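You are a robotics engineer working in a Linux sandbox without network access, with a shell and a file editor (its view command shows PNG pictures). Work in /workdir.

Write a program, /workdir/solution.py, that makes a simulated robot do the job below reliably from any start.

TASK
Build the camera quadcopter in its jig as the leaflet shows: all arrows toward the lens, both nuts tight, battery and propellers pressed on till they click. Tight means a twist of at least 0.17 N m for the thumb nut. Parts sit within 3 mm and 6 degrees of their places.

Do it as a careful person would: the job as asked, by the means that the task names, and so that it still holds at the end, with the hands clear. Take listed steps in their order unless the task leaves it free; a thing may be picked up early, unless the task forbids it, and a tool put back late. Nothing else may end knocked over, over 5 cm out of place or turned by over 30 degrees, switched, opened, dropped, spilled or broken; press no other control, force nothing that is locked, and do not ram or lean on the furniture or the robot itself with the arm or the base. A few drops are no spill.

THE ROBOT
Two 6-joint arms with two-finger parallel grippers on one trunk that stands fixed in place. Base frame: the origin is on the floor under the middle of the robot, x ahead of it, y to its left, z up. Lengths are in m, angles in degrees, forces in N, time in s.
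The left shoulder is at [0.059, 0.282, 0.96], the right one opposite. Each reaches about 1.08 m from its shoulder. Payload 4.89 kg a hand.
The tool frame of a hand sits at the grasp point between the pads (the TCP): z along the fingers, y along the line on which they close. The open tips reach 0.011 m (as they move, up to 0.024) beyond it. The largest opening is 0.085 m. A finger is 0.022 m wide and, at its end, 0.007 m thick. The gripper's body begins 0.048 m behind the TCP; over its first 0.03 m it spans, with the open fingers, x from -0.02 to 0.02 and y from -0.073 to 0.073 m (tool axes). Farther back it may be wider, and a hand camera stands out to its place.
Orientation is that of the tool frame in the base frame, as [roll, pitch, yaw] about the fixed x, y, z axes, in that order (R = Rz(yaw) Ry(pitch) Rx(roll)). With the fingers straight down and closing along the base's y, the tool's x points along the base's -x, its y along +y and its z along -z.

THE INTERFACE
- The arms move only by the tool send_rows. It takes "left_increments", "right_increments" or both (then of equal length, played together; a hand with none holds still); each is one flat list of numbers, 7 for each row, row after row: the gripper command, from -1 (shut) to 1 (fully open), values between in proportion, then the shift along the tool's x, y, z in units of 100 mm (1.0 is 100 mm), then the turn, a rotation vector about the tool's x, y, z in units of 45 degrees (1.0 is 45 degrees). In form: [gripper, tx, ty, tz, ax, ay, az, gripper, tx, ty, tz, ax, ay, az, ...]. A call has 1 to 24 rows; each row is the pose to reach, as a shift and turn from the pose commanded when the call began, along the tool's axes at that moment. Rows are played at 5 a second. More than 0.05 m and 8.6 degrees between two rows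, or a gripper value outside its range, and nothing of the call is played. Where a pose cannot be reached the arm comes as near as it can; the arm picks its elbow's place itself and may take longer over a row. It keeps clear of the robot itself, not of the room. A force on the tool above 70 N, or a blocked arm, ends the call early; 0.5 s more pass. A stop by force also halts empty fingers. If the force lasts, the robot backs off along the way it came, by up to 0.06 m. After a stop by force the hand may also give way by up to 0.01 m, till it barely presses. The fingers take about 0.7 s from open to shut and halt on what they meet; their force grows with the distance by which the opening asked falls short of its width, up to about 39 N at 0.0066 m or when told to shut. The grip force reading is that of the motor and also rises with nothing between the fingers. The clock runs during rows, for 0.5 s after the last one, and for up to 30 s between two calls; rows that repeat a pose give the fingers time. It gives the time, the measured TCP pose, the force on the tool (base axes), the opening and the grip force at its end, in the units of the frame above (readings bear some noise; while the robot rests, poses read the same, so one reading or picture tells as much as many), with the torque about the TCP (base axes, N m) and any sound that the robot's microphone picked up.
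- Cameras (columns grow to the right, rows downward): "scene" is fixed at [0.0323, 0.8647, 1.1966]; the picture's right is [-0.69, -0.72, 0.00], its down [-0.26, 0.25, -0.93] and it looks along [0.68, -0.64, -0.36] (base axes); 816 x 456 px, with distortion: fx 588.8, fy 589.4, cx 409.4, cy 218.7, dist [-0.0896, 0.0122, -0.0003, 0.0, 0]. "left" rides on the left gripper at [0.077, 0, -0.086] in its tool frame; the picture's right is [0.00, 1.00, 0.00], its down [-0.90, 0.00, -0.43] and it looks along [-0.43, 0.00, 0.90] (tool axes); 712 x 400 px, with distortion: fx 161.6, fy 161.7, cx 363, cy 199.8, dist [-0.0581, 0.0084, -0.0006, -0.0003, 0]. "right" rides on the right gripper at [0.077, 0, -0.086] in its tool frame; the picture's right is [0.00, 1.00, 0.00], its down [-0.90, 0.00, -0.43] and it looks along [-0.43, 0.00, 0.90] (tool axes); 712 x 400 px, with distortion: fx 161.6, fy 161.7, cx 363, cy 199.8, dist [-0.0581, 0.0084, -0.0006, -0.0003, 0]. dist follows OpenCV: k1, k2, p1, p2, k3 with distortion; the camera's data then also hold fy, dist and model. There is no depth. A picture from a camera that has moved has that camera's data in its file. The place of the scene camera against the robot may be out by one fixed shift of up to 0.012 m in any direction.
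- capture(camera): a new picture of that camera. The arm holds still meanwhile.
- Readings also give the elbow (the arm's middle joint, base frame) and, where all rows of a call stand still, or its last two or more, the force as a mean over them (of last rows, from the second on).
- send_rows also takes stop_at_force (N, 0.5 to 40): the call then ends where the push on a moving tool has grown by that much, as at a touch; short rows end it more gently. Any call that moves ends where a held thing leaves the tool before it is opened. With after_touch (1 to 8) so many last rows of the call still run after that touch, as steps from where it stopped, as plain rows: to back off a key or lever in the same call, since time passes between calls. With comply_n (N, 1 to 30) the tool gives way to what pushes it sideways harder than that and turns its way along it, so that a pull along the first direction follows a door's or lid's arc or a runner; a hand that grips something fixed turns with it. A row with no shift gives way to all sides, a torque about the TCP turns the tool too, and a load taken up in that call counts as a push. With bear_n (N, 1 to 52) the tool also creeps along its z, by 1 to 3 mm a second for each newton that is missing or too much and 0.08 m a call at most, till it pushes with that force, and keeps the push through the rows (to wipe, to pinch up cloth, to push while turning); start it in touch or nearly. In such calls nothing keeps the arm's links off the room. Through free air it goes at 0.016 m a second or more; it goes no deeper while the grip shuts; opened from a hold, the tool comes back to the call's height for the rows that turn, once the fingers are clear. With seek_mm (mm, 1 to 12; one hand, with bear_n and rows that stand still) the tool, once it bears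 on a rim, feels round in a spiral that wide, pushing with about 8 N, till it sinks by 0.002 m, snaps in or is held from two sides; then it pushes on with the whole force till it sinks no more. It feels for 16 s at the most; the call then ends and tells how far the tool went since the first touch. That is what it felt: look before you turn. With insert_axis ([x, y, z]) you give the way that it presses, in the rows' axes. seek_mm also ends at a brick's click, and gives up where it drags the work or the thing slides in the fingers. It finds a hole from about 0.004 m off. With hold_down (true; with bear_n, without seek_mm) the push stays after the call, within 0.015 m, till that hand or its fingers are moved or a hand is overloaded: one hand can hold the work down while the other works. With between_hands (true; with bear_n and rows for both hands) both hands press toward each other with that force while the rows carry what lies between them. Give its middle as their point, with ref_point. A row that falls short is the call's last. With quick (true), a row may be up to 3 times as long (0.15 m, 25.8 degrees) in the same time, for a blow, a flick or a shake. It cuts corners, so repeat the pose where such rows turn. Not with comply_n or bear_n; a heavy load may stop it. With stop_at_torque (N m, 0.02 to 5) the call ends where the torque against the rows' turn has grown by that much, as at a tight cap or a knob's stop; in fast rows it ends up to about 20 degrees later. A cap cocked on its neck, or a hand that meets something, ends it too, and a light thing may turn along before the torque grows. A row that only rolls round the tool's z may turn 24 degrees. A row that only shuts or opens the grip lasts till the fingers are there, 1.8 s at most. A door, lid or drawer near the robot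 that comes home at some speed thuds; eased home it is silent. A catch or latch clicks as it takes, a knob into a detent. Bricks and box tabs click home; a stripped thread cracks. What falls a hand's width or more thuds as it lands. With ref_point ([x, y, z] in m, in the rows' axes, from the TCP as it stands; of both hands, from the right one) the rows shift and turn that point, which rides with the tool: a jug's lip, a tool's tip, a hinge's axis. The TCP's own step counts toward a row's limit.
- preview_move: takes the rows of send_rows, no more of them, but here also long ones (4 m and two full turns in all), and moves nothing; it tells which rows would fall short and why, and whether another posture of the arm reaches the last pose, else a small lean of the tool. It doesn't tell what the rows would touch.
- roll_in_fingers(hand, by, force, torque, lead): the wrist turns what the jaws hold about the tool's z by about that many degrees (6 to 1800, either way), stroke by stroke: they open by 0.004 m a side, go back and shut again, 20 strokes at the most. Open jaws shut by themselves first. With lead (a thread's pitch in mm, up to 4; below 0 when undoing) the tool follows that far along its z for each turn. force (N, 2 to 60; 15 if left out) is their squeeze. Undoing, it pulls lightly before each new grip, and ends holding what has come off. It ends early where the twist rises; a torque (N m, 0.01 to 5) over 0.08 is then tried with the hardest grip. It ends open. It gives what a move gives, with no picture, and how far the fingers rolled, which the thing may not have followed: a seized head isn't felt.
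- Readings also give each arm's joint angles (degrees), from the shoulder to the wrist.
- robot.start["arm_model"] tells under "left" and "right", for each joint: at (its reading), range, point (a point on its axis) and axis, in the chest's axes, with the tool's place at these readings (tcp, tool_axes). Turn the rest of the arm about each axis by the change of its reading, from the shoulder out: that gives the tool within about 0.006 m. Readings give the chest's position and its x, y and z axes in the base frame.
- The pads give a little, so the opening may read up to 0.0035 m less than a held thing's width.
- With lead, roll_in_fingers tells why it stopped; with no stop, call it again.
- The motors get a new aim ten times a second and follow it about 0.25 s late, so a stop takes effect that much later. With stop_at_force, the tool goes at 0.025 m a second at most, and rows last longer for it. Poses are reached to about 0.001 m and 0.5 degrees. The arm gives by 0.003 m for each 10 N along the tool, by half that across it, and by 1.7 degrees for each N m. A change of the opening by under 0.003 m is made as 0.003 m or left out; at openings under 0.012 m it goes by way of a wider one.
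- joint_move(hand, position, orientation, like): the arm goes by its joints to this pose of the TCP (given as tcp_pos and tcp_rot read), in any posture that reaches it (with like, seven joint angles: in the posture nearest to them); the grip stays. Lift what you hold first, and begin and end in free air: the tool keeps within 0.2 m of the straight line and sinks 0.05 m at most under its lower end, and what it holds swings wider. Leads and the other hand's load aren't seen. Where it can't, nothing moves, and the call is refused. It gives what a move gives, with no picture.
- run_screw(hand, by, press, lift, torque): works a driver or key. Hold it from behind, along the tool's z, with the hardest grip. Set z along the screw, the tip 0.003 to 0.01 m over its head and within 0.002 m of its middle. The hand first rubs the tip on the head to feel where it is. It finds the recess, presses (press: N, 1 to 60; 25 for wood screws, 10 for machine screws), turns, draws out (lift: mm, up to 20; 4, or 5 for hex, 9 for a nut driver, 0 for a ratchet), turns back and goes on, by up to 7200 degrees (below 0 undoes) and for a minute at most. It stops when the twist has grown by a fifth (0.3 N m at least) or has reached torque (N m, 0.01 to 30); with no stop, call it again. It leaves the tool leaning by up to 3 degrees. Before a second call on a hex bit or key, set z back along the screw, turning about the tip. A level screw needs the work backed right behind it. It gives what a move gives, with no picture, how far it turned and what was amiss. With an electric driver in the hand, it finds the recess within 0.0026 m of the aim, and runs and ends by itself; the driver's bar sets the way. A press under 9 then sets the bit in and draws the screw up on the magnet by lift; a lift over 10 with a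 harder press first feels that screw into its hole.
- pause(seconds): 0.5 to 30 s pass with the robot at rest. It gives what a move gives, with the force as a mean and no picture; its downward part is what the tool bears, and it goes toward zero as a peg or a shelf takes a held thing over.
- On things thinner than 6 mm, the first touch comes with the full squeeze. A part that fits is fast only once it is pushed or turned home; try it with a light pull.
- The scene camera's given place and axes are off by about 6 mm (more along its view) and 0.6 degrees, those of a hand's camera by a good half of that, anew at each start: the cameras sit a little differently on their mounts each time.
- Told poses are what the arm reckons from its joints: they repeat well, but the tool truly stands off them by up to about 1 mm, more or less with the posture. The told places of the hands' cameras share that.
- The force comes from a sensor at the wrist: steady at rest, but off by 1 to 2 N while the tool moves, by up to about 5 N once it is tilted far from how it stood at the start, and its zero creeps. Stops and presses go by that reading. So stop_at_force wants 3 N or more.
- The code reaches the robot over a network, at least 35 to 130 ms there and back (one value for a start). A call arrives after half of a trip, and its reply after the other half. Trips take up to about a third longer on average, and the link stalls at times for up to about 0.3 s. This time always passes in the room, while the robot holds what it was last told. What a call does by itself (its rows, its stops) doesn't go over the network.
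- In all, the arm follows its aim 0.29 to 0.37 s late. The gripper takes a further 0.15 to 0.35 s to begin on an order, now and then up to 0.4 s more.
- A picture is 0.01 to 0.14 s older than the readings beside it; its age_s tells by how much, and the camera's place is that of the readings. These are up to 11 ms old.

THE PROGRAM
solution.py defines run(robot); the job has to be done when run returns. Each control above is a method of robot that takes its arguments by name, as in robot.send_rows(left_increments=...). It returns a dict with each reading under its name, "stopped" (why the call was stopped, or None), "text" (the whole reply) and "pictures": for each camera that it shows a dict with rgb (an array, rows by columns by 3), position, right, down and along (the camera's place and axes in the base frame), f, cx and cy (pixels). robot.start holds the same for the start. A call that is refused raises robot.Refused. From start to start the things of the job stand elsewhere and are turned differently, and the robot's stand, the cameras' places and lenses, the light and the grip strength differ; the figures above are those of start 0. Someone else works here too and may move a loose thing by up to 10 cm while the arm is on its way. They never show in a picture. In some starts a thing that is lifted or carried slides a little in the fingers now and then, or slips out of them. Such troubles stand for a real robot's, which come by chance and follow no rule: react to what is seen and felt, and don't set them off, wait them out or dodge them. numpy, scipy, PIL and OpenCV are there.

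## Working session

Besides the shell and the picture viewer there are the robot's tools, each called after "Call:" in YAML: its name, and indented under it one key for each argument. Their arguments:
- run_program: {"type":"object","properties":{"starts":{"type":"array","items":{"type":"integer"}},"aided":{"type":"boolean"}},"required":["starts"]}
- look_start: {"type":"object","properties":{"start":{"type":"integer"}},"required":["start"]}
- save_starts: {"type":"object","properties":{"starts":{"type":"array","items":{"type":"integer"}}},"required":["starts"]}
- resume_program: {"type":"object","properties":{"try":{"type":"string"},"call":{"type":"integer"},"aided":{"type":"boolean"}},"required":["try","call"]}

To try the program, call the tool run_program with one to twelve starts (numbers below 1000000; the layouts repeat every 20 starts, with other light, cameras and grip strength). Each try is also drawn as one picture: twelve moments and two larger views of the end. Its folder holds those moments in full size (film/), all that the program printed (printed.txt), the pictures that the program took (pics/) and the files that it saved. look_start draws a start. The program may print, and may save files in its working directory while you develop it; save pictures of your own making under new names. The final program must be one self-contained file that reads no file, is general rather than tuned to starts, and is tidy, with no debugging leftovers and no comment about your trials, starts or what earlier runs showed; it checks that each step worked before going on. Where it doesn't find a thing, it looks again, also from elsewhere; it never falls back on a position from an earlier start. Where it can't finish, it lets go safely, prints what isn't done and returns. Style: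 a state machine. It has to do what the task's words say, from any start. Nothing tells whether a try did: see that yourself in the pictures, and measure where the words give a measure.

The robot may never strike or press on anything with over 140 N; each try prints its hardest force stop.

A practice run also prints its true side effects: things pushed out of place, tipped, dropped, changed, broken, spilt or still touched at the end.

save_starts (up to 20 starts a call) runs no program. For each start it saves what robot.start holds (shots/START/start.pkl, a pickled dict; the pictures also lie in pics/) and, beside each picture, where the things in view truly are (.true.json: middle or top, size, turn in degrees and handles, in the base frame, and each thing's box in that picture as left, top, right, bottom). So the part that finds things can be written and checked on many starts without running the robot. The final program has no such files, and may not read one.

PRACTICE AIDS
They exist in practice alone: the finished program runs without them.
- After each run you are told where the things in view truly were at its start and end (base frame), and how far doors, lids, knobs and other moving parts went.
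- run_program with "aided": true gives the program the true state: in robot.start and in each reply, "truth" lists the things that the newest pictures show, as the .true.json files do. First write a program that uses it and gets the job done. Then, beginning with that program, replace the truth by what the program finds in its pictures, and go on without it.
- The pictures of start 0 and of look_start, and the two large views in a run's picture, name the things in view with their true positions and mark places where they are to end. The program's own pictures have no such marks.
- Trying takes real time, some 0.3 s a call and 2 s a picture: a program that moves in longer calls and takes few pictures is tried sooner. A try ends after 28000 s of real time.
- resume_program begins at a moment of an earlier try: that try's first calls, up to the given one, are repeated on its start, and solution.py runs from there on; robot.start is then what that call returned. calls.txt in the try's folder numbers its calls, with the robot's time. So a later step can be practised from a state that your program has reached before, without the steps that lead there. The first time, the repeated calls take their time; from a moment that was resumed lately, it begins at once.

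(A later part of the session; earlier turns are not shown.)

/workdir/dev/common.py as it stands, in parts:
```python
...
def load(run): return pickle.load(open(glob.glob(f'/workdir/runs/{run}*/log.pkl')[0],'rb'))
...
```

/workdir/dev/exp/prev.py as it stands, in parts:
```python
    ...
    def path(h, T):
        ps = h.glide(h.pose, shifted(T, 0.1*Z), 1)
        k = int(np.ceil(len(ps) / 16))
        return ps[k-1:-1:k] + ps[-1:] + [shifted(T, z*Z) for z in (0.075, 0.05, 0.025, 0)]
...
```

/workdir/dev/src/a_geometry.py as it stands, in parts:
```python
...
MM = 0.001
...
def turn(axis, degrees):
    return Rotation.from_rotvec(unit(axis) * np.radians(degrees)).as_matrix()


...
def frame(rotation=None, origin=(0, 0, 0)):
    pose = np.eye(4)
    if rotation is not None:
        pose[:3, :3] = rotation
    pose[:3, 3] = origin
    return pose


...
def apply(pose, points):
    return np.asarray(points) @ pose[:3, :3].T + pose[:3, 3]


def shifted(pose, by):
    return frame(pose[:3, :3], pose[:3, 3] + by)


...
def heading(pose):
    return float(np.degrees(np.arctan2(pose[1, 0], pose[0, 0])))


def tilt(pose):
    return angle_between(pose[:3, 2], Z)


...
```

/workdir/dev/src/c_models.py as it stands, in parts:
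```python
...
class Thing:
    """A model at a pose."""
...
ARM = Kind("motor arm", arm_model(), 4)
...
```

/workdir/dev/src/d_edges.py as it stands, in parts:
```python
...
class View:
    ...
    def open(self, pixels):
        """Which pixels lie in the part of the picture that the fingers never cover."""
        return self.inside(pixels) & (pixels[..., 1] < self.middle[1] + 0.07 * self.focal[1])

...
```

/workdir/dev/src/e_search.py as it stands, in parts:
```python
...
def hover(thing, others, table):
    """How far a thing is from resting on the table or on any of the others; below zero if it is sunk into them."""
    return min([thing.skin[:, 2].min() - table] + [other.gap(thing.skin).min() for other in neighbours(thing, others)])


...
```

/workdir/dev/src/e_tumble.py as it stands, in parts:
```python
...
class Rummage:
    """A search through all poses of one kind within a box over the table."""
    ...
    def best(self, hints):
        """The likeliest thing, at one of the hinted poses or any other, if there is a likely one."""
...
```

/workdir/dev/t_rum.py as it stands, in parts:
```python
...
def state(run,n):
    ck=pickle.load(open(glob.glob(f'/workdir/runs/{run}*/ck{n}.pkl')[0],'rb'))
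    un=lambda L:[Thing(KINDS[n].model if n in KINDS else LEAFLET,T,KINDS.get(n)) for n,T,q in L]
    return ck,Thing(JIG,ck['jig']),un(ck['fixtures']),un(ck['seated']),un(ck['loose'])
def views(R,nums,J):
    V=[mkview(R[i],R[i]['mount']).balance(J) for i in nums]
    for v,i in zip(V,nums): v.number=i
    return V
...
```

```bash
cd /workdir; cat dev/src/k_job.py
```

```text
from j_look import *  # DEV


# ---------------------------------------------------------------- the job

class Job:
    """The state machine: each state does one thing, checks it, and returns the next state."""

    TIGHT = 0.21        # N m that a nut has to bear at the least
    SNUG = 0.26         # N m at which it is no longer run down in long strokes
    AMPLE = 0.32        # N m that it is turned to, if the pads hold
    SWING = 1.1 * MM    # how far a motor may stand aside of its place
    PATIENCE = 10       # setbacks borne without a part being fitted
    EFFORT = 45         # moves planned without a part being fitted

    def __init__(self, robot):
        self.robot, self.ear = robot, Ear()
        self.world = World([Hand(robot, side, self.ear) for side in ("left", "right")])
        self.planner = Planner(self.world)
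        self.lookout = Lookout(self.world, self.planner)
        self.steps = self.planner.steps  # DEV
        self.move = self.seat = self.seen = self.swing = None
        self.suspects, self.suspected = [], False
        self.surveyed = self.audited = self.mounted = self.fast = False
        self.progress = self.setbacks = self.efforts = self.searches = self.unfound = 0
        self.aims = self.fastenings = self.swings = self.put_downs = 0

    def run(self, state):
        """Go from state to state. Whatever goes wrong in one, a refused call or an unreadable picture too, is a setback."""
        while state:
            TAG[:] = [state.__name__, self.move and self.move.part.kind.name]  # DEV
            note(f"== {state.__name__} t={max(h.reply['time'] for h in self.world.hands):.0f} call={CALLS[0]} cpu={time.process_time():.0f}")  # DEV
            try:
                state = state()
            except Exception as trouble:
                if not isinstance(trouble, Setback): note(traceback.format_exc())  # DEV
                print(f"Setback in {state.__name__}: {trouble}")
                note(f"SETBACK {trouble}")  # DEV
                self.setbacks += 1
                state = self.recover if self.setbacks < self.PATIENCE else self.finish

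    def survey(self):
        """Find the jig, learn the cameras' mounts, and find all that lies on the table."""
        world, views = self.world, []
        if not self.lookout.find_jig():
            raise Setback("the jig is not in sight")
        for hand in sorted(world.hands, key=lambda hand: np.linalg.norm(hand.base - world.jig.pose[:3, 3])):
            views += self.lookout.calibrate(hand, not views)
        self.lookout.map_table(views)
        self.surveyed = True
        self.lookout.scan_table(views, undisturbed=True)
        note("found", [(t.kind.name[:3], round(t.quality, 2)) for t in world.loose])  # DEV
        return self.choose

    def choose(self):
        """Plan the next move for the earliest stage of the leaflet that is still open."""
        checkpoint(self)  # DEV
        self.efforts += 1
        self.ear.clicked = self.suspected = False
        if self.ear.alarmed:
            self.ear.alarmed, self.suspects = False, [step for step in self.planner.steps if step.part and step.kind in PRESSES]
        if self.suspects and self.efforts < self.EFFORT:
            return self.recheck
        if not self.planner.due() or self.efforts > self.EFFORT:
            return self.finish
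        if any(part.doubtful for part in self.world.loose):
            return self.examine
        if sum(map(self.lookout.missing, PARTS)) > self.unfound:
            return self.search
        self.move = move = self.planner.next_move()
        if not move:
            return self.search
        note("choose", move.part.kind.name, "fit" if move.step else "relay", move.hand.side, move.cost, move.taking.grip.pitch, move.part.centre, move.leaving.tool[:3, 3], "tilts", np.array([tilt(move.part.pose), tilt(move.leaving.pose), 180 - tilt(move.taking.tool), 180 - tilt(move.leaving.tool)]).round())  # DEV
        if move.taking is move.leaving:
            self.seat = move.leaving.pose
            self.mount()
            return self.verify
        if move.step and move.step.covers and not self.audited:
            return self.audit
        if (move.part, move.hand) not in self.planner.seen:
            return self.inspect
        return self.drag if move.taking.grip in DRAGS else self.take

    def audit(self):
        """Before a plate goes over them, see that the parts which lie open on their seats have not been knocked off."""
        hand = self.move.hand
        for step in self.move.step.covers:
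            part = step.part
            views = self.lookout.close_views(hand, part, facing(part.centre - hand.base), 2)
            if len(views) < 2:
                continue
            seat, pose, match = self.lookout.measure_fit(step, views, part, part.pose)
            if match < max(FAINT, 0.55 * part.quality) or not step.holds(pose, seat):
                self.reopen(step).doubtful = True
                raise Setback(f"the {part.kind.name} is no longer on its seat")
        self.audited = True
        return self.choose

    def recheck(self):
        """A push fit was heard to come off, but not which one: each of them is looked at and pressed once more."""
        step = self.suspects.pop()
        self.reopen(step)
        self.move = self.planner.staying(step)
        if not self.move:
            return self.choose
        self.seat, self.suspected = self.move.leaving.pose, True
        self.mount()
        return self.verify

    def reopen(self, step):
        """Count a step as open again, and its part as loose. Gives the part."""
        part, step.part = step.part, None
        self.world.seated.remove(part)
        self.world.loose.append(part)
        return part

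    def examine(self):
        """Make sure of a part that has fallen or toppled, or that showed badly from afar."""
        self.planner.seen.clear()
        self.lookout.examine(next(part for part in self.world.loose if part.doubtful))
        return self.choose

    def search(self):
        """With a part lost or no move in sight, go over the whole table again, from other places than before."""
        self.searches += 1
        if self.searches > 4:
            return self.finish
        self.lookout.look_everywhere((0.06, -0.05, 0.02, -0.02)[self.searches - 1])
        self.planner.seen, self.unfound = set(), sum(map(self.lookout.missing, PARTS))
        note("found", [(t.kind.name[:3], round(t.quality, 2)) for t in self.world.loose])  # DEV
        return self.choose

    def inspect(self):
        """See from near by that the part is still there, and just how it lies."""
        hand, part = self.move.hand, self.move.part
        hand.opening = self.move.taking.opening
        if self.lookout.inspect(hand, part, upright(self.move.taking.tool)):
            self.planner.seen.add((part, hand))
        return self.choose

    def take(self):
        """Grip the part and lift it clear."""
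        hand, part, taking = self.move.hand, self.move.part, self.move.taking
        self.planner.seen, self.planner.misfit, self.audited, self.aims, self.put_downs = set(), None, False, 0, 0
        hand.opening, way = taking.opening, taking.tool[:3, 2]
        self.planner.balked.append(taking.tool)
        self.world.travel(hand, shifted(taking.tool, -APPROACH * way), settle=2)
        hand.feel(taking.tool, way, 4 * MM, 4)
        note("down", mmdeg(difference(hand.pose, taking.tool)), hand.force)  # DEV
        if hand.short_of(taking.tool, way) > 2.5 * MM:
            raise Setback(f"the fingers met something on their way to the {part.kind.name}")
        hand.set_opening(0)
        note("shut", hand.width / MM, taking.grip.width / MM, hand.force, hand.reply[hand.side + "_gripper_force"])  # DEV
        if abs(hand.width - taking.grip.width) > 2.5 * MM:
            raise Setback(f"the fingers did not close on the {part.kind.name} as they should")
        aside = difference(inverse(hand.pose) @ taking.tool, np.eye(4)) * [1, 0, 1, 0, 1, 0]
        hand.load, hand.held_width = part, hand.width
        hand.hold = nudged(np.eye(4), aside) @ inverse(taking.grip.tool)
        self.lookout.learn_hold(hand, tilt(part.pose) < 1)
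        gripped, rise = hand.pose, max(0.022, self.world.headroom(part, part.pose) + 6 * MM)
        if hand.feel(shifted(gripped, rise * Z), Z, 5 * MM, 6):
            hand.feel(gripped, -Z, 2 * MM, 6)
            self.let_go(taking.opening)
            raise Setback(f"the {part.kind.name} did not come up freely")
        self.planner.balked.pop()
        return self.aim if self.move.step else self.set_down

    def drag(self):
        """Draw a part that can't be gripped where it lies into the open, with the fingertips on its top."""
        hand, part, start = self.move.hand, self.move.part, self.move.taking.tool
        shift = self.move.leaving.pose[:3, 3] - part.pose[:3, 3]
        self.audited, part.doubtful, hand.opening = False, True, 0
        self.world.travel(hand, shifted(start, 0.02 * Z), settle=2)
        if hand.feel(shifted(start, -8 * MM * Z), -Z, 1.5 * MM, 3):
            note("touched", mmdeg(difference(hand.pose, start)), hand.force, shift / MM)  # DEV
            for _ in range(int(np.linalg.norm(shift) / 0.012) + 1):
                hand.wipe(0.012 * unit(shift))
                note("wiped", mmdeg(difference(hand.pose, start)), hand.force)  # DEV
                if np.linalg.norm(hand.force[:2]) > 8:
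                    break
            part.pose = shifted(part.pose, (hand.pose - start)[:3, 3] * [1, 1, 0])
        hand.back_off(0.03)
        return self.choose

    def let_go(self, opening):
        hand = self.move.hand
        hand.load = None
        if hand.opening < opening:
            hand.set_opening(opening)
        hand.back_off(0.03)

    def set_down(self):
        """Stand the held part on the free place chosen for it."""
        hand, part, leaving = self.move.hand, self.move.part, self.move.leaving
        self.world.travel(hand, shifted(leaving.pose @ inverse(hand.hold), 0.022 * Z), settle=2)
        self.lookout.watch_hold(hand, [hand.look().balance(self.world.jig.pose)])
        goal = leaving.pose @ inverse(hand.hold)
        hand.feel(shifted(goal, -4 * MM * Z), -Z, 2 * MM, 3.5)
        if hand.short_of(goal, -Z) > 3 * MM:
            note("early", mmdeg(difference(hand.pose, goal)), hand.force)  # DEV
            hand.feel(shifted(goal, -4 * MM * Z), -Z, MM, 6)
        note("set", mmdeg(difference(hand.pose, goal)), hand.force)  # DEV
        high = hand.short_of(goal, -Z) > 4 * MM
        if high and self.put_downs < 2:
            hand.feel(shifted(hand.pose, 0.02 * Z), Z, 5 * MM, 10)
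            raise Setback(f"the {part.kind.name} does not get down to the table here")
        part.doubtful = high or max(tilt(part.pose), 10 * tilt(leaving.pose)) > ASKEW
        rotation = leaving.pose[:3, :3]
        rotation = align(rotation @ part.model.settled(-rotation[2]), -Z) @ rotation
        part.pose = shifted(lying(part.model, rotation), np.r_[apply(leaving.pose, part.model.centre)[:2], self.world.table])
        self.let_go(leaving.opening)
        return self.choose

    def aim(self):
        """Carry the part to its seat, and measure the two against each other."""
        hand, part, step = self.move.hand, self.move.part, self.move.step
        self.aims += 1
        views = self.lookout.views_beside(hand, shifted(self.move.leaving.pose @ inverse(hand.hold), (step.entry + 6 * MM) * Z))
        self.lookout.watch_hold(hand, views)
        self.seat = self.lookout.measure_seat(step, views, part, lambda view: view.tool @ hand.hold) @ self.move.leaving.pose
        return self.insert

    def insert(self):
        """Lower the part over its guides, feeling for them where it is stopped short."""
        hand, part, step = self.move.hand, self.move.part, self.move.step
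        goal = self.seat @ inverse(hand.hold)
        above = shifted(goal, (step.entry + 5 * MM) * Z)
        self.world.go(hand, above)
        line, sought = goal, np.inf
        while True:
            hand.feel(shifted(line, -step.sink * Z), -Z, 1.5 * MM, 4)
            if step.rest < hand.short_of(goal, -Z) < step.rest + 5.5 * MM:
                note("first", mmdeg(difference(hand.pose, goal)), hand.force)  # DEV
                hand.feel(shifted(line, -step.sink * Z), -Z, 0.7 * MM, 7)
            short = hand.short_of(goal, -Z)
            note("felt", mmdeg(difference(hand.pose, goal)), hand.force)  # DEV
            if short < step.rest:
                self.mount()
                return self.release if self.fast else self.screw if part.kind is NUT else self.push
            if short > min(sought - 2 * MM, step.entry + 2.5 * MM):
                break
            hand.seek(3)
            note("sought", mmdeg(difference(hand.pose, goal)), hand.force)  # DEV
            if angle_between(hand.pose[:3, 2], goal[:3, 2]) > 3:
                break    # the hand has only tipped over the place where the part is caught
            line, sought = shifted(hand.pose, -hand.short_of(goal, -Z) * Z), short
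        hand.feel(shifted(hand.pose, (hand.short_of(above, Z) + 8 * MM) * Z), Z, 5 * MM, 15)
        if self.aims > 1:
            raise Setback(f"the {part.kind.name} does not go onto its seat")
        return self.aim

    def mount(self):
        """From now on the part is on its seat, and is never lifted again: it might take the rest along."""
        part = self.move.part
        part.pose, self.move.hand.load, self.mounted = self.seat, None, True
        self.fast, self.fastenings, self.swings = part.kind is not NUT and part.kind not in PRESSES, 0, 0

    def push(self):
        """Push the part down its seat while it is still in the fingers, for it to click home."""
        hand = self.move.hand
        if not self.ear.clicked:
            hand.bear(26)
            note("pushed", mmdeg(difference(hand.pose, self.seat @ inverse(hand.hold))), int(self.ear.clicked))  # DEV
        return self.release

    def screw(self):
        """Run the nut down its stud till it begins to bear."""
        hand = self.move.hand
        spot = np.r_[hand.pose[:2, 3], self.seat[2, 3] + 8.3 * MM + tip_reach(24 * MM)]
        for _ in range(10):
            why = str(hand.read(self.robot.roll_in_fingers(hand=hand.side, by=420, lead=1, torque=self.SNUG))["stopped"])
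            note("rolled", (hand.pose[:3, 3] - spot) / MM, hand.width / MM, hand.force, tilt(hand.pose), hand.roll(hand.pose), hand.roll(self.move.leaving.tool))  # DEV
            hand.opening = max(hand.width, 30 * MM)
            if "nothing" in why:
                break
            if "torque" in why:
                hand.move(hand.posed(spot, -Z, np.clip(hand.roll(hand.pose) - 25, -160, 85)))
                return self.tighten
            if np.linalg.norm(hand.pose[:3, 3] - spot) > 0.8 * MM:
                hand.move(frame(hand.pose[:3, :3], spot))
        return self.release

    def tighten(self):
        """Turn the nut on in small steps, reading its twist at rest. The pads bite on its corners and slide over its flats."""
        hand, idle, twists = self.move.hand, [], [0.0]
        for _ in range(3):
            hand.read(self.robot.pause(seconds=0.5))
            idle.append(hand.twist)
        hand.set_opening(0)
        while len(twists) < 18 and np.mean(twists[-2:]) < self.AMPLE:
            hand.send([frame(turn(Z, 4.5))] * 2)
            twists.append(hand.twist - np.mean(idle))
        note("twists", np.array(idle), np.array(twists[1:]), hand.roll(hand.pose), hand.width / MM, hand.force, hand.reply[hand.side + "_gripper_force"])  # DEV
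        self.fast = max(twists) > self.TIGHT
        return self.release

    def release(self):
        """Let go of the part on its seat."""
        self.let_go(max(self.move.leaving.opening, self.move.hand.width + 3 * MM * (self.move.part.kind is NUT)))
        return self.verify

    def verify(self):
        """See that the part is on its seat, and fast if it has to be. If it isn't there, it counts as loose again."""
        hand, part, step = self.move.hand, self.move.part, self.move.step
        views = self.lookout.close_views(hand, part, upright(hand.pose), 2)
        if not views:
            raise Setback(f"the {hand.side} camera can't get near the {part.kind.name}")
        self.seat, pose, part.quality = self.lookout.measure_fit(step, views, part, self.move.leaving.pose)
        self.seen = pose
        if step.carrier and self.ear.clicked and self.swings < 2:
            self.swing, self.swings = self.lookout.measure_swing(step, views, part, self.seat), self.swings + 1
            if np.linalg.norm(self.swing) > self.SWING:
                return self.regrip
        if part.kind in PRESSES and self.ear.clicked or part.kind is NUT and self.fast:
            return self.record
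        if part.quality < FAINT:
            self.mounted = False
            self.world.loose.remove(part)
            self.lookout.look_round(hand, part.centre)
            raise Setback(f"the {part.kind.name} is not to be seen on its seat")
        if step.holds(pose, self.seat):
            self.fastenings += 1
            if self.fast:
                return self.record
            if self.fastenings < 3:
                return self.regrip if part.kind is NUT else self.press
            if part.kind is NUT and pose[2, 3] < self.seat[2, 3] + 4 * MM:
                print("A thumb nut is on its thread, but does not take up the twist.")
                return self.finish
            self.planner.misfit, part.doubtful = part, True
        part.pose, self.mounted = pose, False
        raise Setback(f"the {part.kind.name} has not gone home on its seat")

    def regrip(self):
        """Bring the open fingers down round a nut on its stud, or round a propeller's hub on its shaft."""
        hand, part, grip = self.move.hand, self.move.part, self.move.leaving.grip
        hand.opening, goal = grip.width + 7.5 * MM, self.seat @ grip.tool
        way = goal[:3, 2]
        self.world.go(hand, shifted(goal, -0.025 * way), settle=2)
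        if hand.feel(goal, way, 3 * MM, 4) and hand.short_of(goal, way) > 3 * MM:
            raise Setback(f"the fingers met something on their way to the {part.kind.name}")
        return self.screw if part.kind is NUT else self.straighten

    def straighten(self):
        """Swing an arm back to the middle of its play, by the hub of its propeller; hub and hand both give a little."""
        hand, way = self.move.hand, -unit(self.swing)
        goal = shifted(self.seat @ self.move.leaving.grip.tool, 0.4 * MM * way - self.swing)
        hand.set_opening(0)
        note("held", mmdeg(difference(hand.pose, goal)), hand.force, hand.width / MM)  # DEV
        if not hand.feel(goal, way, MM, 12):
            note("halfway", hand.short_of(goal, way) / MM, hand.force)  # DEV
            hand.nudge(way * np.clip(hand.short_of(goal, way), 0, 1.5 * MM))
        note("swung", self.swing / MM, hand.short_of(goal, way) / MM, hand.force, hand.width / MM)  # DEV
        return self.release

    def press(self):
        """Press the part home with the fingertips, till it clicks."""
        hand, part, planner = self.move.hand, self.move.part, self.planner
        poses = [(self.seat @ frame(turn(Z, yaw)), 0) for yaw in part.kind.spins]
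        accesses = planner.reachable(PRESSES[part.kind], poses, 0.02, [hand])
        for access in accesses:
            access.cost += access.grip.cost + angle_between(access.tool[:3, 0], hand.pose[:3, 0]) / 90
        pressing = min(accesses, key=lambda access: access.cost, default=None)
        if not pressing:
            raise Setback(f"the {part.kind.name} can't be pressed from here")
        hand.opening = pressing.grip.width
        self.world.go(hand, shifted(pressing.tool, 0.016 * Z), settle=2)
        hand.feel(shifted(pressing.tool, -3 * MM * Z), -Z, 1.5 * MM, 4)
        lie = inverse(self.seat) @ self.seen
        tipped = abs(lie[0, 2]) > np.radians(1.5)
        if part.kind is BATTERY and (tipped or lie[2, 3] < 1.2 * MM):
            # It is past its clips, so one of its ends is caught on an end stop: draw it off.
            hand.nudge(1.5 * MM * np.sign(lie[0, 2] if tipped else -lie[0, 3]) * self.seat[:3, 0] - MM * Z)
        for force in (26, 38):
            if not self.ear.clicked:
                hand.bear(force)
                note("pressed", force, mmdeg(difference(hand.pose, pressing.tool)), hand.force, int(self.ear.clicked), hand.width / MM)  # DEV
        hand.move(shifted(pressing.tool, 0.02 * Z))
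        self.ear.clicked |= self.suspected
        return self.verify

    def record(self):
        """Count the step as done."""
        part, step = self.move.part, self.move.step
        part.pose, step.part, self.mounted, self.ear.clicked = self.move.leaving.pose, part, False, False
        self.world.loose.remove(part)
        self.world.seated.append(part)
        if len(self.world.seated) > self.progress:
            self.progress, self.setbacks, self.efforts, self.searches = len(self.world.seated), 0, 0, 0
        return self.choose

    def recover(self):
        """After a setback: put down what is held, or get the fingers clear and see what has become of the part."""
        self.planner.seen, self.unfound = set(), 0
        if not self.surveyed:
            return self.survey
        if not self.move:
            return self.choose
        hand, part, world = self.move.hand, self.move.part, self.world
        hand.read(self.robot.pause(seconds=1))
        if hand.load and hand.gripping():
            self.put_downs += 1
            elsewhere = self.put_downs < 3 and self.planner.putting_down(self.move)
            if elsewhere:
                self.move = elsewhere
                return self.set_down
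            hand.feel(shifted(hand.pose, (world.table - hand.pose[2, 3]) * Z), -Z, 4 * MM, 4)
        lost, hand.load = hand.load, None
        if hand.opening == 0:
            hand.set_opening(max(hand.width + 5 * MM, self.move.taking.opening))
        if hand.pose[2, 3] < world.table + 0.12:
            hand.back_off(0.03)
        if lost:
            world.loose.remove(part)
            self.lookout.look_round(hand, hand.pose[:3, 3])
        return self.verify if self.mounted else self.choose

    def finish(self):
        """Put down what is still held, take the hands away, and say what is left undone."""
        world = self.world
        for hand in world.hands if world.jig else ():
            try:
                if hand.load and self.recover() == self.set_down:
                    self.set_down()
                world.park(hand)
            except Exception as trouble:
                print(f"The {hand.side} hand stays where it is: {trouble}")
        undone = [step.kind.name for step in self.planner.steps if not step.part]
        print("Not fitted: " + ", ".join(undone) if undone else "The quadcopter is built.")


def run(robot):
    job = Job(robot)
    job.run(job.survey)
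```

```bash
cd /workdir; cat dev/exp/stress.py; cat dev/exp/harness.py | head -70; awk '/call=2[0-6][0-9]/{p=1} /call=27[0-9]/{p=0} p' runs/044_start206/log.txt | cut -c1-220 | head -40
```

```text
def pre(job):
    """Practice only: lets go of some parts on their way, to exercise the recovery."""
    rng = np.random.default_rng(int(abs(job.robot.start['right_tcp_pos'][0] * 1e4) + abs(job.robot.start['left_tcp_pos'][1] * 1e5)) + CONF.get('seed', 0))
    aim, tried = job.aim, set()
    def stressed():
        hand, part, step, w = job.move.hand, job.move.part, job.move.step, job.world
        first = step not in tried; tried.add(step)
        if first and rng.random() < CONF.get('p', 0.3) and part.kind.name.split()[0] not in CONF.get('spare', ()):
            hover = shifted(job.move.leaving.pose @ inverse(hand.hold), (step.entry + 6 * MM) * Z)
            cloud = w.cloud(w.things(part))
            for _ in range(40):
                r, a = rng.uniform(0.02, 0.14), rng.uniform(0, 2 * np.pi)
                pose = hover.copy(); pose[:2, 3] = w.jig.pose[:2, 3] + r * np.array([np.cos(a), np.sin(a)]); pose[2, 3] = max(hover[2, 3], w.table + 0.065)
                while w.clearance(hand, pose, cloud, 0.012) < 0.01 and pose[2, 3] < w.table + 0.15: pose[2, 3] += 0.005
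                if hand.reaches(pose) and w.route(hand, pose):
                    w.travel(hand, pose)
                    note('STRESS drop', part.kind.name, (inverse(w.jig.pose) @ pose)[:3, 3] / MM)
                    hand.opening = hand.width + 8 * MM
                    hand.send([np.eye(4)] * 3)
                    hand.opening = 0
                    hand.send([np.eye(4)] * 3)
                    break
        return aim()
    stressed.__name__ = 'aim'
    job.aim = stressed
import pickle, time, os, json, traceback, re
CONF = {}  # CONF
KINDS = {k.name: k for k in TRAYS + PARTS}
class Done(BaseException): pass
class Counting:
    def __init__(s, robot): s.r = robot; s.start = robot.start; s.Refused = robot.Refused
    def __getattr__(s, name):
        def call(**kw):
            CALLS[0] += 1
            out = getattr(s.r, name)(**kw)
            if name != 'capture' and (out.get('stopped') or name != 'send_rows' or 'bear_n' in kw or re.search('sound|heard', out['text'], re.I)):
                note('   >', CALLS[0], name, {k: v for k, v in kw.items() if 'incr' not in k and 'axis' not in k}, brief(out))
            return out
        return call
def brief(out):
    return ' | '.join(l for l in out['text'].split('\n') if not re.match(r'(left|right|chest|time)[_ :]', l)).replace('the force on the tool changed by as much as was asked', 'F').replace("; the commanded pose now lies on the row's line, as far along as the tool got", '')[:420]
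def sound(hand): return ''
def checkpoint(job):
    w = job.world; n = sum(bool(s.part) for s in job.steps)
    pack = lambda L: [(t.kind.name if t.kind else 'leaflet', t.pose, t.quality) for t in L]
    if job.planner.seen: return
    pickle.dump(dict(start={k: job.robot.start[k] for k in ('arm_model', 'chest position')}, call=CALLS[0], jig=w.jig.pose, rim=w.rim, wall=w.wall, fixtures=pack(w.fixtures), seated=pack(w.seated), loose=pack(w.loose),
                     hands=[(h.mount, h.bias, h.opening) for h in w.hands], steps=[w.seated.index(s.part) if s.part else None for s in job.steps]), open(f'ck{CALLS[0]}.pkl', 'wb'))
    note('CHECKPOINT', CALLS[0], 'seated', n)
    if n >= CONF.get('stop', 99): raise Done
def restore(job, ck):
    w = job.world
    unpack = lambda L: [Thing(KINDS[n].model if n in KINDS else LEAFLET, T, KINDS.get(n)) for n, T, q in L]
    w.jig, w.rim, w.fixtures, w.seated, w.loose = Thing(JIG, ck['jig']), ck['rim'], unpack(ck['fixtures']), unpack(ck['seated']), unpack(ck['loose'])
    w.wall = ck.get('wall', ck['jig'][0, 3] + 0.49)
    for t, (n, T, q) in zip(w.seated, ck['seated']): t.quality = min(q, 0.55)
    for h, v in zip(w.hands, ck['hands']): h.mount, h.bias, h.opening = v
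    for s, i in zip(job.steps, ck['steps']): s.part = None if i is None else w.seated[i]
    for h in w.hands: h.read(job.robot.start)
    CALLS[0] = ck['call']
def run(robot):
    t0 = time.time(); robot = Counting(robot); ck = None
    if robot.start['time'] > 0:
        ck = pickle.load(open(CONF['resume'], 'rb'))
        robot.start = {**ck['start'], **robot.start}
        if 'left_tcp_pos' not in robot.start: robot.start = {**robot.start, **robot.pause(seconds=0.5)}; ck['call'] += 1
    job = Job(robot)
    try:
        if ck: restore(job, ck)
        if ck: job.surveyed = True
        if 'pre' in globals(): pre(job)
        job.run(job.choose if ck else job.survey)
    except Done: pass
    except Exception: note(traceback.format_exc()); print(traceback.format_exc()[-500:])
    open('log.txt', 'w').write('\n'.join(LOG) + '\n')
    pickle.dump(RECORD, open('log.pkl', 'wb')); pickle.dump(SHOWN, open('shown.pkl', 'wb'))
    print('real', round(time.time() - t0), 'cpu', round(time.process_time()), 'seated', len(job.world.seated))
== aim t=333 call=203 cpu=79
STRESS drop motor arm [  4.22 -32.96  65.  ]
SETBACK the motor arm slipped out of the fingers
== recover t=345 call=207 cpu=80
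   > 208 pause {'seconds': 1} 
== choose t=361 call=219 cpu=86
CHECKPOINT 219 seated 1
== search t=361 call=219 cpu=86
lag [-0.44  0.    2.32] [-0.26  0.44 -0.01] [-0.2  0.3 -0.2]
lag [-0.04  0.7   2.12] [-0.2   0.22 -0.01] [ 0.   0.5 -0.1]
remeasure motor arm 3 [0.69] [-2.13  1.55 -0.    0.    0.   -0.57] 0.0
grounded -0.0
remeasure motor arm 5 [0.61] [-1.24  0.67  0.    0.   -0.   -0.21] 0.0
grounded -0.0
remeasure clamp plate 3 [0.64] [-0.32  0.43 -0.   -0.   -0.    0.19] 0.0
grounded 0.0
remeasure top deck 3 [0.68] [-0.53  0.18  0.71 -0.17 -0.   -0.03] 0.09
grounded 0.76
remeasure battery 3 [0.61] [-0.25 -0.1   0.   -0.    0.   -0.14] 0.0
grounded 0.0
remeasure speed controller 3 [0.73, 0.57, 0.6, 0.57] [-0.4   0.09  0.    0.   -0.    0.11] 0.0
grounded -0.0
remeasure flight controller 4 [0.61, 0.51, 0.52, 0.55] [-0.33 -0.09  0.    0.    0.   -0.  ] 0.0
grounded -0.0
remeasure green propeller 5 [0.72] [-0.2   0.21  0.   -0.    0.    0.21] 0.0
grounded 0.0
remeasure green propeller 2 [0.78] [-0.31 -0.16  0.   -0.    0.    0.08] 0.0
grounded -0.0
remeasure orange propeller 5 [0.8] [-0.38  0.59 -0.05 -0.04 -0.18  0.25] 6.86
grounded -0.18
remeasure orange propeller 3 [0.73] [-0.71 -0.05 -0.   -0.    0.    0.27] 0.0
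grounded 0.0
remeasure thumb nut 3 [0.7] [-0.52 -0.08 -0.72 -2.04  0.28  0.1 ] 0.46
grounded -0.48
remeasure thumb nut 5 [0.68] [ 0.55  0.22 -0.38  0.29 -0.32 -1.77] 44.5
grounded -0.02
remeasure spacer sleeve 5 [0.68] [-1.43 -0.9  -0.47 -1.65  1.91  3.52] 1.49
grounded -0.52
remeasure spacer sleeve 3 [0.73] [ 0.05  0.4   0.    0.    0.   -1.54] 0.0
grounded 0.0
```

```bash
cd /workdir; cat dev/src/g_motion.py dev/src/h_world.py
```

```text
from c_hand_shape import *  # DEV
from d_edges import *  # DEV


# ---------------------------------------------------------------- moving a hand

class Setback(Exception):
    """A step did not work out; the job goes on from a new look."""


class Ear:
    """Follows the push fits by their sounds: a snap as one goes home, a pop as one comes off."""

    def __init__(self):
        self.clicked = False    # the part being fitted is home
        self.alarmed = False    # one that was fitted earlier has come off

    def listen(self, reply):
        heard = str(reply.get("heard"))
        self.clicked |= "snap" in heard or "click" in heard
        if "pop" in heard:
            self.alarmed, self.clicked = self.alarmed or not self.clicked, False
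        return reply


class Hand:
    """One arm with its gripper and camera."""

    def __init__(self, robot, side, ear):
        self.robot, self.side, self.ear = robot, side, ear
        chain, chest = robot.start["arm_model"][side], np.array(robot.start["chest position"])
        points, axes = np.array(chain["point"]) + chest, np.array(chain["axis"])
        self.base, self.outward = points[0], np.sign(points[0][1])
        in_plane = points - np.outer(points @ axes[1], axes[1])
        self.span = np.linalg.norm(np.diff(in_plane[2:5], axis=0), axis=1).sum()
        self.offset = (points[6] - points[0]) @ axes[1]
        self.knuckle = abs((points[6] - points[5]) @ axes[5])
        self.length = abs((chain["tcp"] + chest - points[5]) @ axes[6])
        self.links = Model([prism(oblong(-170, 70, -55, 55), -55, 55, "hand", edges=""),
                            prism(oblong(-155, -45, 0, -1.5 * self.offset / MM), -55, 55, "hand", edges="")])
        self.mount, self.bias = np.eye(4), np.zeros(3)
        self.load, self.hold, self.sight, self.held_width = None, None, None, None
        self.read(robot.start)
        self.opening = min(self.width, FULL_OPENING)

    def read(self, reply):
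        angles = reply[self.side + "_tcp_rot"]
        self.pose = frame(Rotation.from_euler("xyz", angles, degrees=True).as_matrix(),
                          reply[self.side + "_tcp_pos"] + self.bias)
        self.width = reply[self.side + "_width"]
        self.force = np.array(reply[self.side + "_contact_force"])
        self.twist = -self.pose[:3, 2] @ reply[self.side + "_moment"]
        self.reply = reply  # DEV
        return self.ear.listen(reply)

    def gripping(self):
        return abs(self.width - self.held_width) < 2.5 * MM

    def wrist(self, position, pointing):
        """The wrist's centre, the two axes that lead to it, and how much of the arm's span is left over."""
        centre = position - self.length * pointing
        x, y, _ = (centre - self.base).T
        bearing = np.arctan2(y, x) - np.arcsin(np.clip(self.offset / np.hypot(x, y), -1, 1))
        lateral = np.array([-np.sin(bearing), np.cos(bearing), 0 * bearing]).T
        link = unit(cross(pointing, lateral))
        stretch = centre - self.knuckle * link - self.base - self.offset * lateral
        return centre, link, lateral, self.span - np.linalg.norm(stretch, axis=-1)

    def posture(self, pose):
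        """For a pose or a stack of them: the reach left over (below zero if there is none), and the last joint's angle.

        The wrist also has to stay well ahead of both shoulders, and the hand must not fold back against the forearm.
        """
        centre, link, lateral, slack = self.wrist(pose[..., :3, 3], pose[..., :3, 2])
        roll = np.degrees(np.arctan2((link * pose[..., :3, 1]).sum(-1), -(link * pose[..., :3, 0]).sum(-1)))
        folded = self.outward * (lateral * pose[..., :3, 2]).sum(-1)
        slack = np.minimum.reduce([slack, centre[..., 0] - self.base[0] - 0.32, 0.4 * (0.81 - folded)])
        return np.where(abs(roll) < 168, slack, -1.0), roll

    def bodies(self, tool, opening):
        """The gripper, its camera and the wrist's links as (model, pose) pairs."""
        centre, link, lateral, _ = self.wrist(tool[:3, 3], tool[:3, 2])
        return [(hand_shape(int(round(min(opening, FULL_OPENING) / MM))), tool), (WRIST, tool),
                (self.links, frame(np.array([link, lateral, cross(link, lateral)]).T, centre))]

    def roll(self, pose):
        return self.posture(pose)[1]

    def reaches(self, pose, spare=5 * MM):
        return self.posture(pose)[0] > spare

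    def posed(self, position, pointing, roll):
        link = self.wrist(position, pointing)[1]
        return frame(np.array([-link, cross(link, pointing), pointing]).T @ turn(Z, roll), position)

    def glide(self, start, goal, pace):
        """Poses from start to goal, a row apart, that never wind the last joint through its stop."""
        rolls = self.roll(start), self.roll(goal)
        distance = np.linalg.norm(goal[:3, 3] - start[:3, 3])
        count = int(np.ceil(max(distance / (48 * MM), abs(rolls[1] - rolls[0]) / 8.3, 1e-6) / pace))
        while True:
            poses = [self.posed(start[:3, 3] + share * (goal[:3, 3] - start[:3, 3]),
                                unit(start[:3, 2] + share * (goal[:3, 2] - start[:3, 2])),
                                rolls[0] + share * (rolls[1] - rolls[0]))
                     for share in np.arange(1, count + 1) / count]
            turns = [np.linalg.norm(difference(b, a)[3:]) for a, b in zip([start] + poses, poses)]
            if np.degrees(max(turns)) < 8.3 * pace:
                return poses
            count += 1

    def send(self, steps, **options):
        """Send steps from the pose last commanded, with the opening last asked for. Gives the reason for a stop."""
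        grip = np.clip(2 * self.opening / FULL_OPENING - 1, -1, 1)
        rows = [np.r_[grip, step[:3, 3] / 0.1, np.degrees(rotvec(step[:3, :3])) / 45] for step in steps]
        return self.read(self.robot.send_rows(**{self.side + "_increments": np.concatenate(rows).tolist()}, **options))["stopped"]

    def play(self, poses, **options):
        """Go through the poses, a row for each. Gives the reason if the hand was stopped or held back."""
        stopped = None
        while poses and not stopped:
            steps = [inverse(self.pose) @ pose for pose in poses[:24]]
            turns = np.cumsum([np.linalg.norm(difference(b, a)[3:]) for a, b in zip([np.eye(4)] + steps, steps)])
            steps = steps[:max(1, int((np.degrees(turns) < 175).sum()))]
            goal, poses = poses[len(steps) - 1], poses[len(steps) - 1:] if len(steps) < len(poses) else []
            stopped = self.send(steps, **options) or ("bear_n" not in options and self.catch_up(goal))
            if self.load and not self.gripping():
                raise Setback(f"the {self.load.kind.name} slipped out of the fingers")
        return stopped

    def catch_up(self, goal):
        """Close the gap that a long move may leave. If the hand is held back instead, stop pushing, and say so."""
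        pushed = np.zeros(3)
        for share in (0, 1):
            lag = goal[:3, 3] - self.pose[:3, 3]
            if np.linalg.norm(lag) < 1.8 * MM:
                return None
            note("lag", lag / MM, mmdeg(difference(goal, self.pose))[3:], self.force)  # DEV
            if np.linalg.norm(self.force) < 8:
                if share * np.linalg.norm(lag) > 12 * MM:
                    return "out of reach"
                pushed += share * lag
                self.nudge(share * lag)
        lag = goal[:3, 3] - self.pose[:3, 3]
        if np.linalg.norm(lag) < 2.5 * MM:
            return None
        self.nudge(-lag - pushed)
        return "held back"

    def nudge(self, shift):
        shares = np.linspace(0, 1, 2 + int(np.linalg.norm(shift) / 0.04))[1:]
        self.send([frame(origin=share * shift @ self.pose[:3, :3]) for share in shares])

    def move(self, *goals, pace=1.0, settle=1):
        """Go through free air by way of the goals."""
        poses, start = [], self.pose
        for goal in goals:
            poses += self.glide(start, goal, pace) if np.abs(goal - start).max() > 1e-6 else []
            start = goal
        stopped = self.play(poses + [start] * settle, quick=pace > 1)
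        if stopped and "left the tool" in stopped and len(goals) == 1:
            stopped = self.play(self.glide(self.pose, start, 1) + [start] * settle)
        if stopped and np.linalg.norm(self.pose[:3, 3] - start[:3, 3]) > 4 * MM:
            raise Setback(f"the {self.side} hand did not get where it was sent ({stopped})")

    def short_of(self, goal, way):
        return (goal[:3, 3] - self.pose[:3, 3]) @ way

    def feel(self, goal, way, step, force):
        """Go to the goal along a direction, in steps of this length, till the push grows by the force. True if it did."""
        distance = self.short_of(goal, way)
        count = max(1, int(np.ceil(abs(distance) / step)))
        poses = [shifted(goal, -way * left) for left in np.linspace(distance, 0, count + 1)[1:]]
        return bool(self.play(self.glide(self.pose, poses[0], 1)[:-1] + poses, stop_at_force=force))

    def bear(self, force):
        """Push down on what the hand touches. The arm yields outward under a load, so the push leans inward."""
        way = unit(0.12 * unit((self.base - self.pose[:3, 3]) * [1, 1, 0]) - Z)
        self.feel(shifted(self.pose, (3 + 0.8 * force) * MM * way), way, 1.5 * MM, force)

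    def seek(self, millimetres):
        """Bear down lightly and feel round for the guide that the held part has just missed."""
        self.play([self.pose] * 3, bear_n=8, seek_mm=millimetres, insert_axis=(-self.pose[2, :3]).tolist())

    def wipe(self, shift):
        """Go by a level shift while bearing down lightly."""
        self.play([shifted(self.pose, share * shift) for share in np.linspace(0, 1, 7)], bear_n=4, insert_axis=(-self.pose[2, :3]).tolist())

    def set_opening(self, opening):
        self.opening = opening
        self.play([self.pose] * 2)

    def back_off(self, distance):
        """Draw the fingers back along their length as far as the arm's reach allows, or upward if they are held back."""
        goals = [shifted(self.pose, -share * distance * self.pose[:3, 2]) for share in (1, 0.75, 0.5, 0.25)]
        try:
            self.move(next((goal for goal in goals if self.reaches(goal, 0)), goals[-1]))
        except Setback:
            self.feel(shifted(self.pose, distance * Z), Z, 5 * MM, 10)

    def look(self):
        picture = self.ear.listen(self.robot.capture(camera=self.side))["pictures"][self.side]
        view = View(picture, self.pose, self.mount)
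        view.screens = self.bodies(self.pose, self.width)[:1]
        view.number = len(RECORD)  # DEV
        RECORD.append(dict(picture, side=self.side, tool=self.pose, width=self.width, tag=list(TAG), mount=self.mount))  # DEV
        return view
from f_jig import *  # DEV
from g_motion import *  # DEV


# ---------------------------------------------------------------- what stands on the table, and getting about

class World:
    """The table with the jig, the parts and whatever else must not be hit."""

    BERTH = 14 * MM

    def __init__(self, hands):
        self.hands = hands
        self.jig, self.rim, self.wall = None, None, np.inf
        self.fixtures, self.seated, self.loose = [], [], []

    @property
    def table(self):
        return self.jig.pose[2, 3]

    def things(self, *but):
        return [thing for thing in [self.jig, *self.fixtures, *self.seated, *self.loose] if thing not in but]

    def cloud(self, things, near=None, within=np.inf):
        """Surface points of the things, optionally only those near a point as seen from above."""
        points = np.vstack([np.zeros((0, 3))] + [thing.skin for thing in things if near is None
                                                 or np.linalg.norm((thing.centre - near)[:2]) < within + thing.model.radius])
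        return points if near is None else points[np.linalg.norm((points - near)[:, :2], axis=1) < within]

    def room(self, bodies, cloud, enough):
        """How far the (model, pose) bodies stay from the cloud, counted up to enough."""
        least = enough
        for model, pose in bodies:
            corners = apply(pose, model.vertices)
            low, high = corners.min(0), corners.max(0)
            points = cloud[cloud[:, 2] > low[2] - enough]
            points = points[((points > low - enough) & (points < high + enough)).all(1)]
            least = min(least, model.nearest(apply(inverse(pose), points), enough))
        return least

    def leeway(self, bodies):
        """How far the bodies stay above the table, and short of the wall behind it."""
        corners = np.vstack([apply(pose, model.vertices) for model, pose in bodies])
        return min(corners[:, 2].min() - self.table, self.wall - corners[:, 0].max())

    def clearance(self, hand, tool, cloud, enough):
        """How far a hand at this pose, and what it holds, stay from the cloud, the table and the wall."""
        bodies = hand.bodies(tool, max(hand.opening, hand.width))
        bodies += [(hand.load.model, tool @ hand.hold)] if hand.load else []
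        return min(self.room(bodies, cloud, enough), self.leeway(bodies))

    def headroom(self, part, pose):
        """How far a part has to rise from a pose to be clear of all that stands within its outline."""
        skin = apply(pose, part.model.skin)
        cloud = self.cloud(self.things(part), apply(pose, part.model.centre), part.model.radius + 5 * MM)
        within = cloud[cKDTree(skin[:, :2]).query(cloud[:, :2])[0] < 3 * MM]
        return max(0.0, within[:, 2].max(initial=0) - skin[:, 2].min())

    def on_jig(self, thing):
        return np.abs(apply(inverse(self.jig.pose), thing.centre)[:2]).max() < 0.1

    def rest_pose(self, hand):
        return hand.posed(hand.base + (0.36, 0.2 * hand.outward, 0.06), -Z, 0)

    def park(self, hand):
        if np.linalg.norm(hand.pose[:3, 3] - self.rest_pose(hand)[:3, 3]) > 0.02:
            self.go(hand, self.rest_pose(hand))

    def travel(self, hand, goal, settle=1):
        """Bring a hand to the goal, with the other one out of its way."""
        for other in self.hands:
            if other is not hand:
                self.park(other)
        self.go(hand, goal, settle)

    def go(self, hand, goal, settle=1):
        route = self.route(hand, goal)
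        if not route:
            raise Setback(f"there is no clear way for the {hand.side} hand")
        low = min(hand.pose[2, 3], goal[2, 3]) < self.table + 0.1
        hand.move(*route, pace=1.0 if hand.load or low else 2.0, settle=settle)

    def route(self, hand, goal):
        """Poses that lead a hand to the goal: straight if there is room, else up, across and down."""
        cloud, start = self.cloud(self.things(hand.load)), hand.pose
        ends = [(pose[:3, 3], self.clearance(hand, pose, cloud, self.BERTH)) for pose in (start, goal)]

        def passable(a, b, upright):
            for pose in hand.glide(a, b, 0.3):
                needs = [room - MM + 0.3 * np.linalg.norm((pose[:3, 3] - at) * [1, 1, not upright]) for at, room in ends]
                need = min(3 * MM if upright else self.BERTH, *needs)
                if not hand.reaches(pose, 0) or self.clearance(hand, pose, cloud, self.BERTH) < need:
                    return False
            return True

        def routes():
            yield [goal]
            for back, height in itertools.product((0, 0.05, 0.12, 0.2), (0.065, 0.09, 0.125, 0.17, 0.3)):
                first, last = (self.raised(hand, pose, height) for pose in (start, goal))
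                aside = [self.raised(hand, shifted(pose, -back * X), height) for pose in (first, last)] if back else []
                yield [first, *aside, last, goal]

        for route in routes():
            legs = list(itertools.pairwise([start] + route))
            if all(passable(a, b, len(legs) > 1 and i in (0, len(legs) - 1)) for i, (a, b) in enumerate(legs)):
                return route
        return None

    def raised(self, hand, pose, height):
        """The pose lifted to this height over the table, and drawn in as far as the arm's reach demands."""
        pose = shifted(pose, Z * max(0, self.table + height - pose[2, 3]))
        roll, inward = hand.roll(pose), unit((hand.base - pose[:3, 3]) * [1, 1, 0])
        for step in np.arange(0, 0.15, 0.004):
            drawn = hand.posed(pose[:3, 3] + step * inward, pose[:3, 2], roll)
            if hand.reaches(drawn):
                return drawn
        return pose

    def viewpoint(self, hand, target, eye, like, size=0.0, give=0.3):
        """A pose with the camera near eye and the target in clear view, turned as much like `like` as may be."""
        cloud = self.cloud(self.things(hand.load), near=eye, within=0.4 + give)
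        outward = unit((eye - hand.base) * [1, 1, 0])
        options = itertools.product(range(-180, 180, 30), (0, 8, 16, 26, 38), np.arange(0, give + 0.001, 0.02),
                                    (0, 0.015, 0.03, 0.05, 0.08))
        for yaw, lean, back, rise in sorted(options, key=lambda option: np.abs(option) @ (1, 2.5, 1500, 400)):
            rotation, spot = turn(np.cross(outward, Z), lean) @ turn(Z, yaw) @ like, eye - back * outward + rise * Z
            x, y, z = (target - spot) @ rotation @ CAMERA[:3, :3]
            extent = np.degrees(size / np.linalg.norm(target - spot))
            if not (-50 + extent < np.degrees(np.arctan2(y, z)) < 4 - extent and abs(x) < z) or rotation[2, 2] > -0.65:
                continue
            tool = frame(rotation, spot - rotation @ CAMERA[:3, 3])
            if hand.reaches(tool, 8 * MM) and self.clearance(hand, tool, cloud, 0.013) > 0.012:
                return tool
        return None

    def observe(self, hand, target, eye, like, size=0.0, give=0.3):
        """A list with the view of the target from near eye; empty if the hand can't get there."""
        tool = self.viewpoint(hand, target, eye, like, size, give)
        if tool is None or not self.route(hand, tool):
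            return []
        self.travel(hand, tool, settle=2)
        return [hand.look().balance(self.jig.pose)]
```

```bash
cd /workdir; export OMP_NUM_THREADS=1; cat > /tmp/v9.py <<'E'
import sys; sys.path[:0]=['/workdir/dev']
from t_rum import *
run='044_start206'; R=load(run); ck,jig,fx,se,lo=state(run,219); kind=ARM
V=views(R,range(78,82),jig.pose); known=[jig]+fx+se+lo; c=jig.pose[:3,3]
true=pickle.load(open('/tmp/true206.pkl','rb')); print(jig.pose[:3,3],heading(jig.pose),apply(true,kind.model.centre),heading(true),tilt(true))
tcp=apply(jig.pose,np.array([4.22,-32.96,65])*MM); print('tcp',tcp)
r=Rummage(kind,V,known,c,.17,ck['rim'])
for along in (50,70,90):
  pose=frame(turn(Z,-45)); pose[:3,3]=tcp-apply(pose,np.array([along,0,5])*MM)
  th=Thing(kind.model,pose,kind)
  while (g:=hover(th,known,c[2]))>MM: th.pose=shifted(th.pose,-g*Z)
  print('along',along,th.centre)
  hints=[shifted(th.pose,(dx,dy,-4*MM)) for dx in (-.007,0,.007) for dy in (-.007,0,.007)]
  t0=time.time(); b=r.best(hints); print(time.time()-t0, b and (b.centre,b.quality,tilt(b.pose)))
  for m,cr,t in r.tried[:4]: print('  %.2f q%.2f c%.0f e%.0f g%.1f'%(m,t.quality,cr[0]*1e6,cr[1],cr[2]*1e3),t.centre,'tilt %.0f yaw %.0f'%(tilt(t.pose),heading(t.pose)))
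E
python /tmp/v9.py; grep -n "choose motor arm" runs/044_start206/log.txt | head -4; grep -n "ARM" dev/src/i_plan.py
```

```text
[ 0.73  -0.001  0.739] 179.76441412211483 [0.718 0.041 0.78 ] -45.541842678540924 13.948833408029788
tcp [0.726 0.032 0.804]
along 50 [0.739 0.019 0.78 ]
3.195209503173828 None
along 70 [0.725 0.033 0.779]
3.2895355224609375 (array([0.719, 0.041, 0.779]), 0.4914548440346197, 12.990260157195005)
  0.68 q0.49 c-24 e42 g0.1 [0.719 0.041 0.779] tilt 13 yaw -46
  0.68 q0.50 c-23 e42 g0.1 [0.719 0.041 0.779] tilt 13 yaw -46
  0.68 q0.50 c-26 e42 g0.1 [0.719 0.041 0.779] tilt 13 yaw -46
  0.68 q0.50 c-23 e42 g0.2 [0.719 0.041 0.779] tilt 13 yaw -46
along 90 [0.711 0.047 0.779]
3.186154365539551 (array([0.719, 0.041, 0.779]), 0.4973697149337665, 12.984972707992807)
  0.68 q0.50 c-23 e42 g0.2 [0.719 0.041 0.779] tilt 13 yaw -46
  -0.43 q0.32 c-124 e7 g2.5 [0.709 0.051 0.778] tilt 11 yaw -46
22:choose motor arm fit left 2.7 0 [0.8  0.45 0.76] [ 0.67 -0.06  0.78] tilts [0. 0. 0. 0.]
29:choose motor arm fit left 0.7 0 [0.8  0.45 0.76] [ 0.67 -0.06  0.78] tilts [0. 0. 0. 0.]
51:choose motor arm relay left 8.19 0 [0.8  0.05 0.77] [0.56 0.19 0.76] tilts [57.  0. 57.  0.]
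56:choose motor arm relay left 6.17 0 [0.8  0.05 0.77] [0.56 0.19 0.76] tilts [57.  0. 57.  0.]
32:GRIPS = {ARM: grips([(x, 0, low) for low in (1.5, 3.5) for x in (47, 42, 80, 30, 68)], 15.8, ACROSS)
56:FACES = {ARM: [((80, 0, 5), Y, 15.8), ((MOTOR, 0, 19), Y, 29.4), ((MOTOR, 0, 19), X, 29.4), ((75, 0, 5), Z, 10.3),
120:    arms = [Step(1, ARM, (0, 0, 18), 9.5, yaw=np.degrees(np.arctan2(j, i))) for i, j in CORNERS]
```

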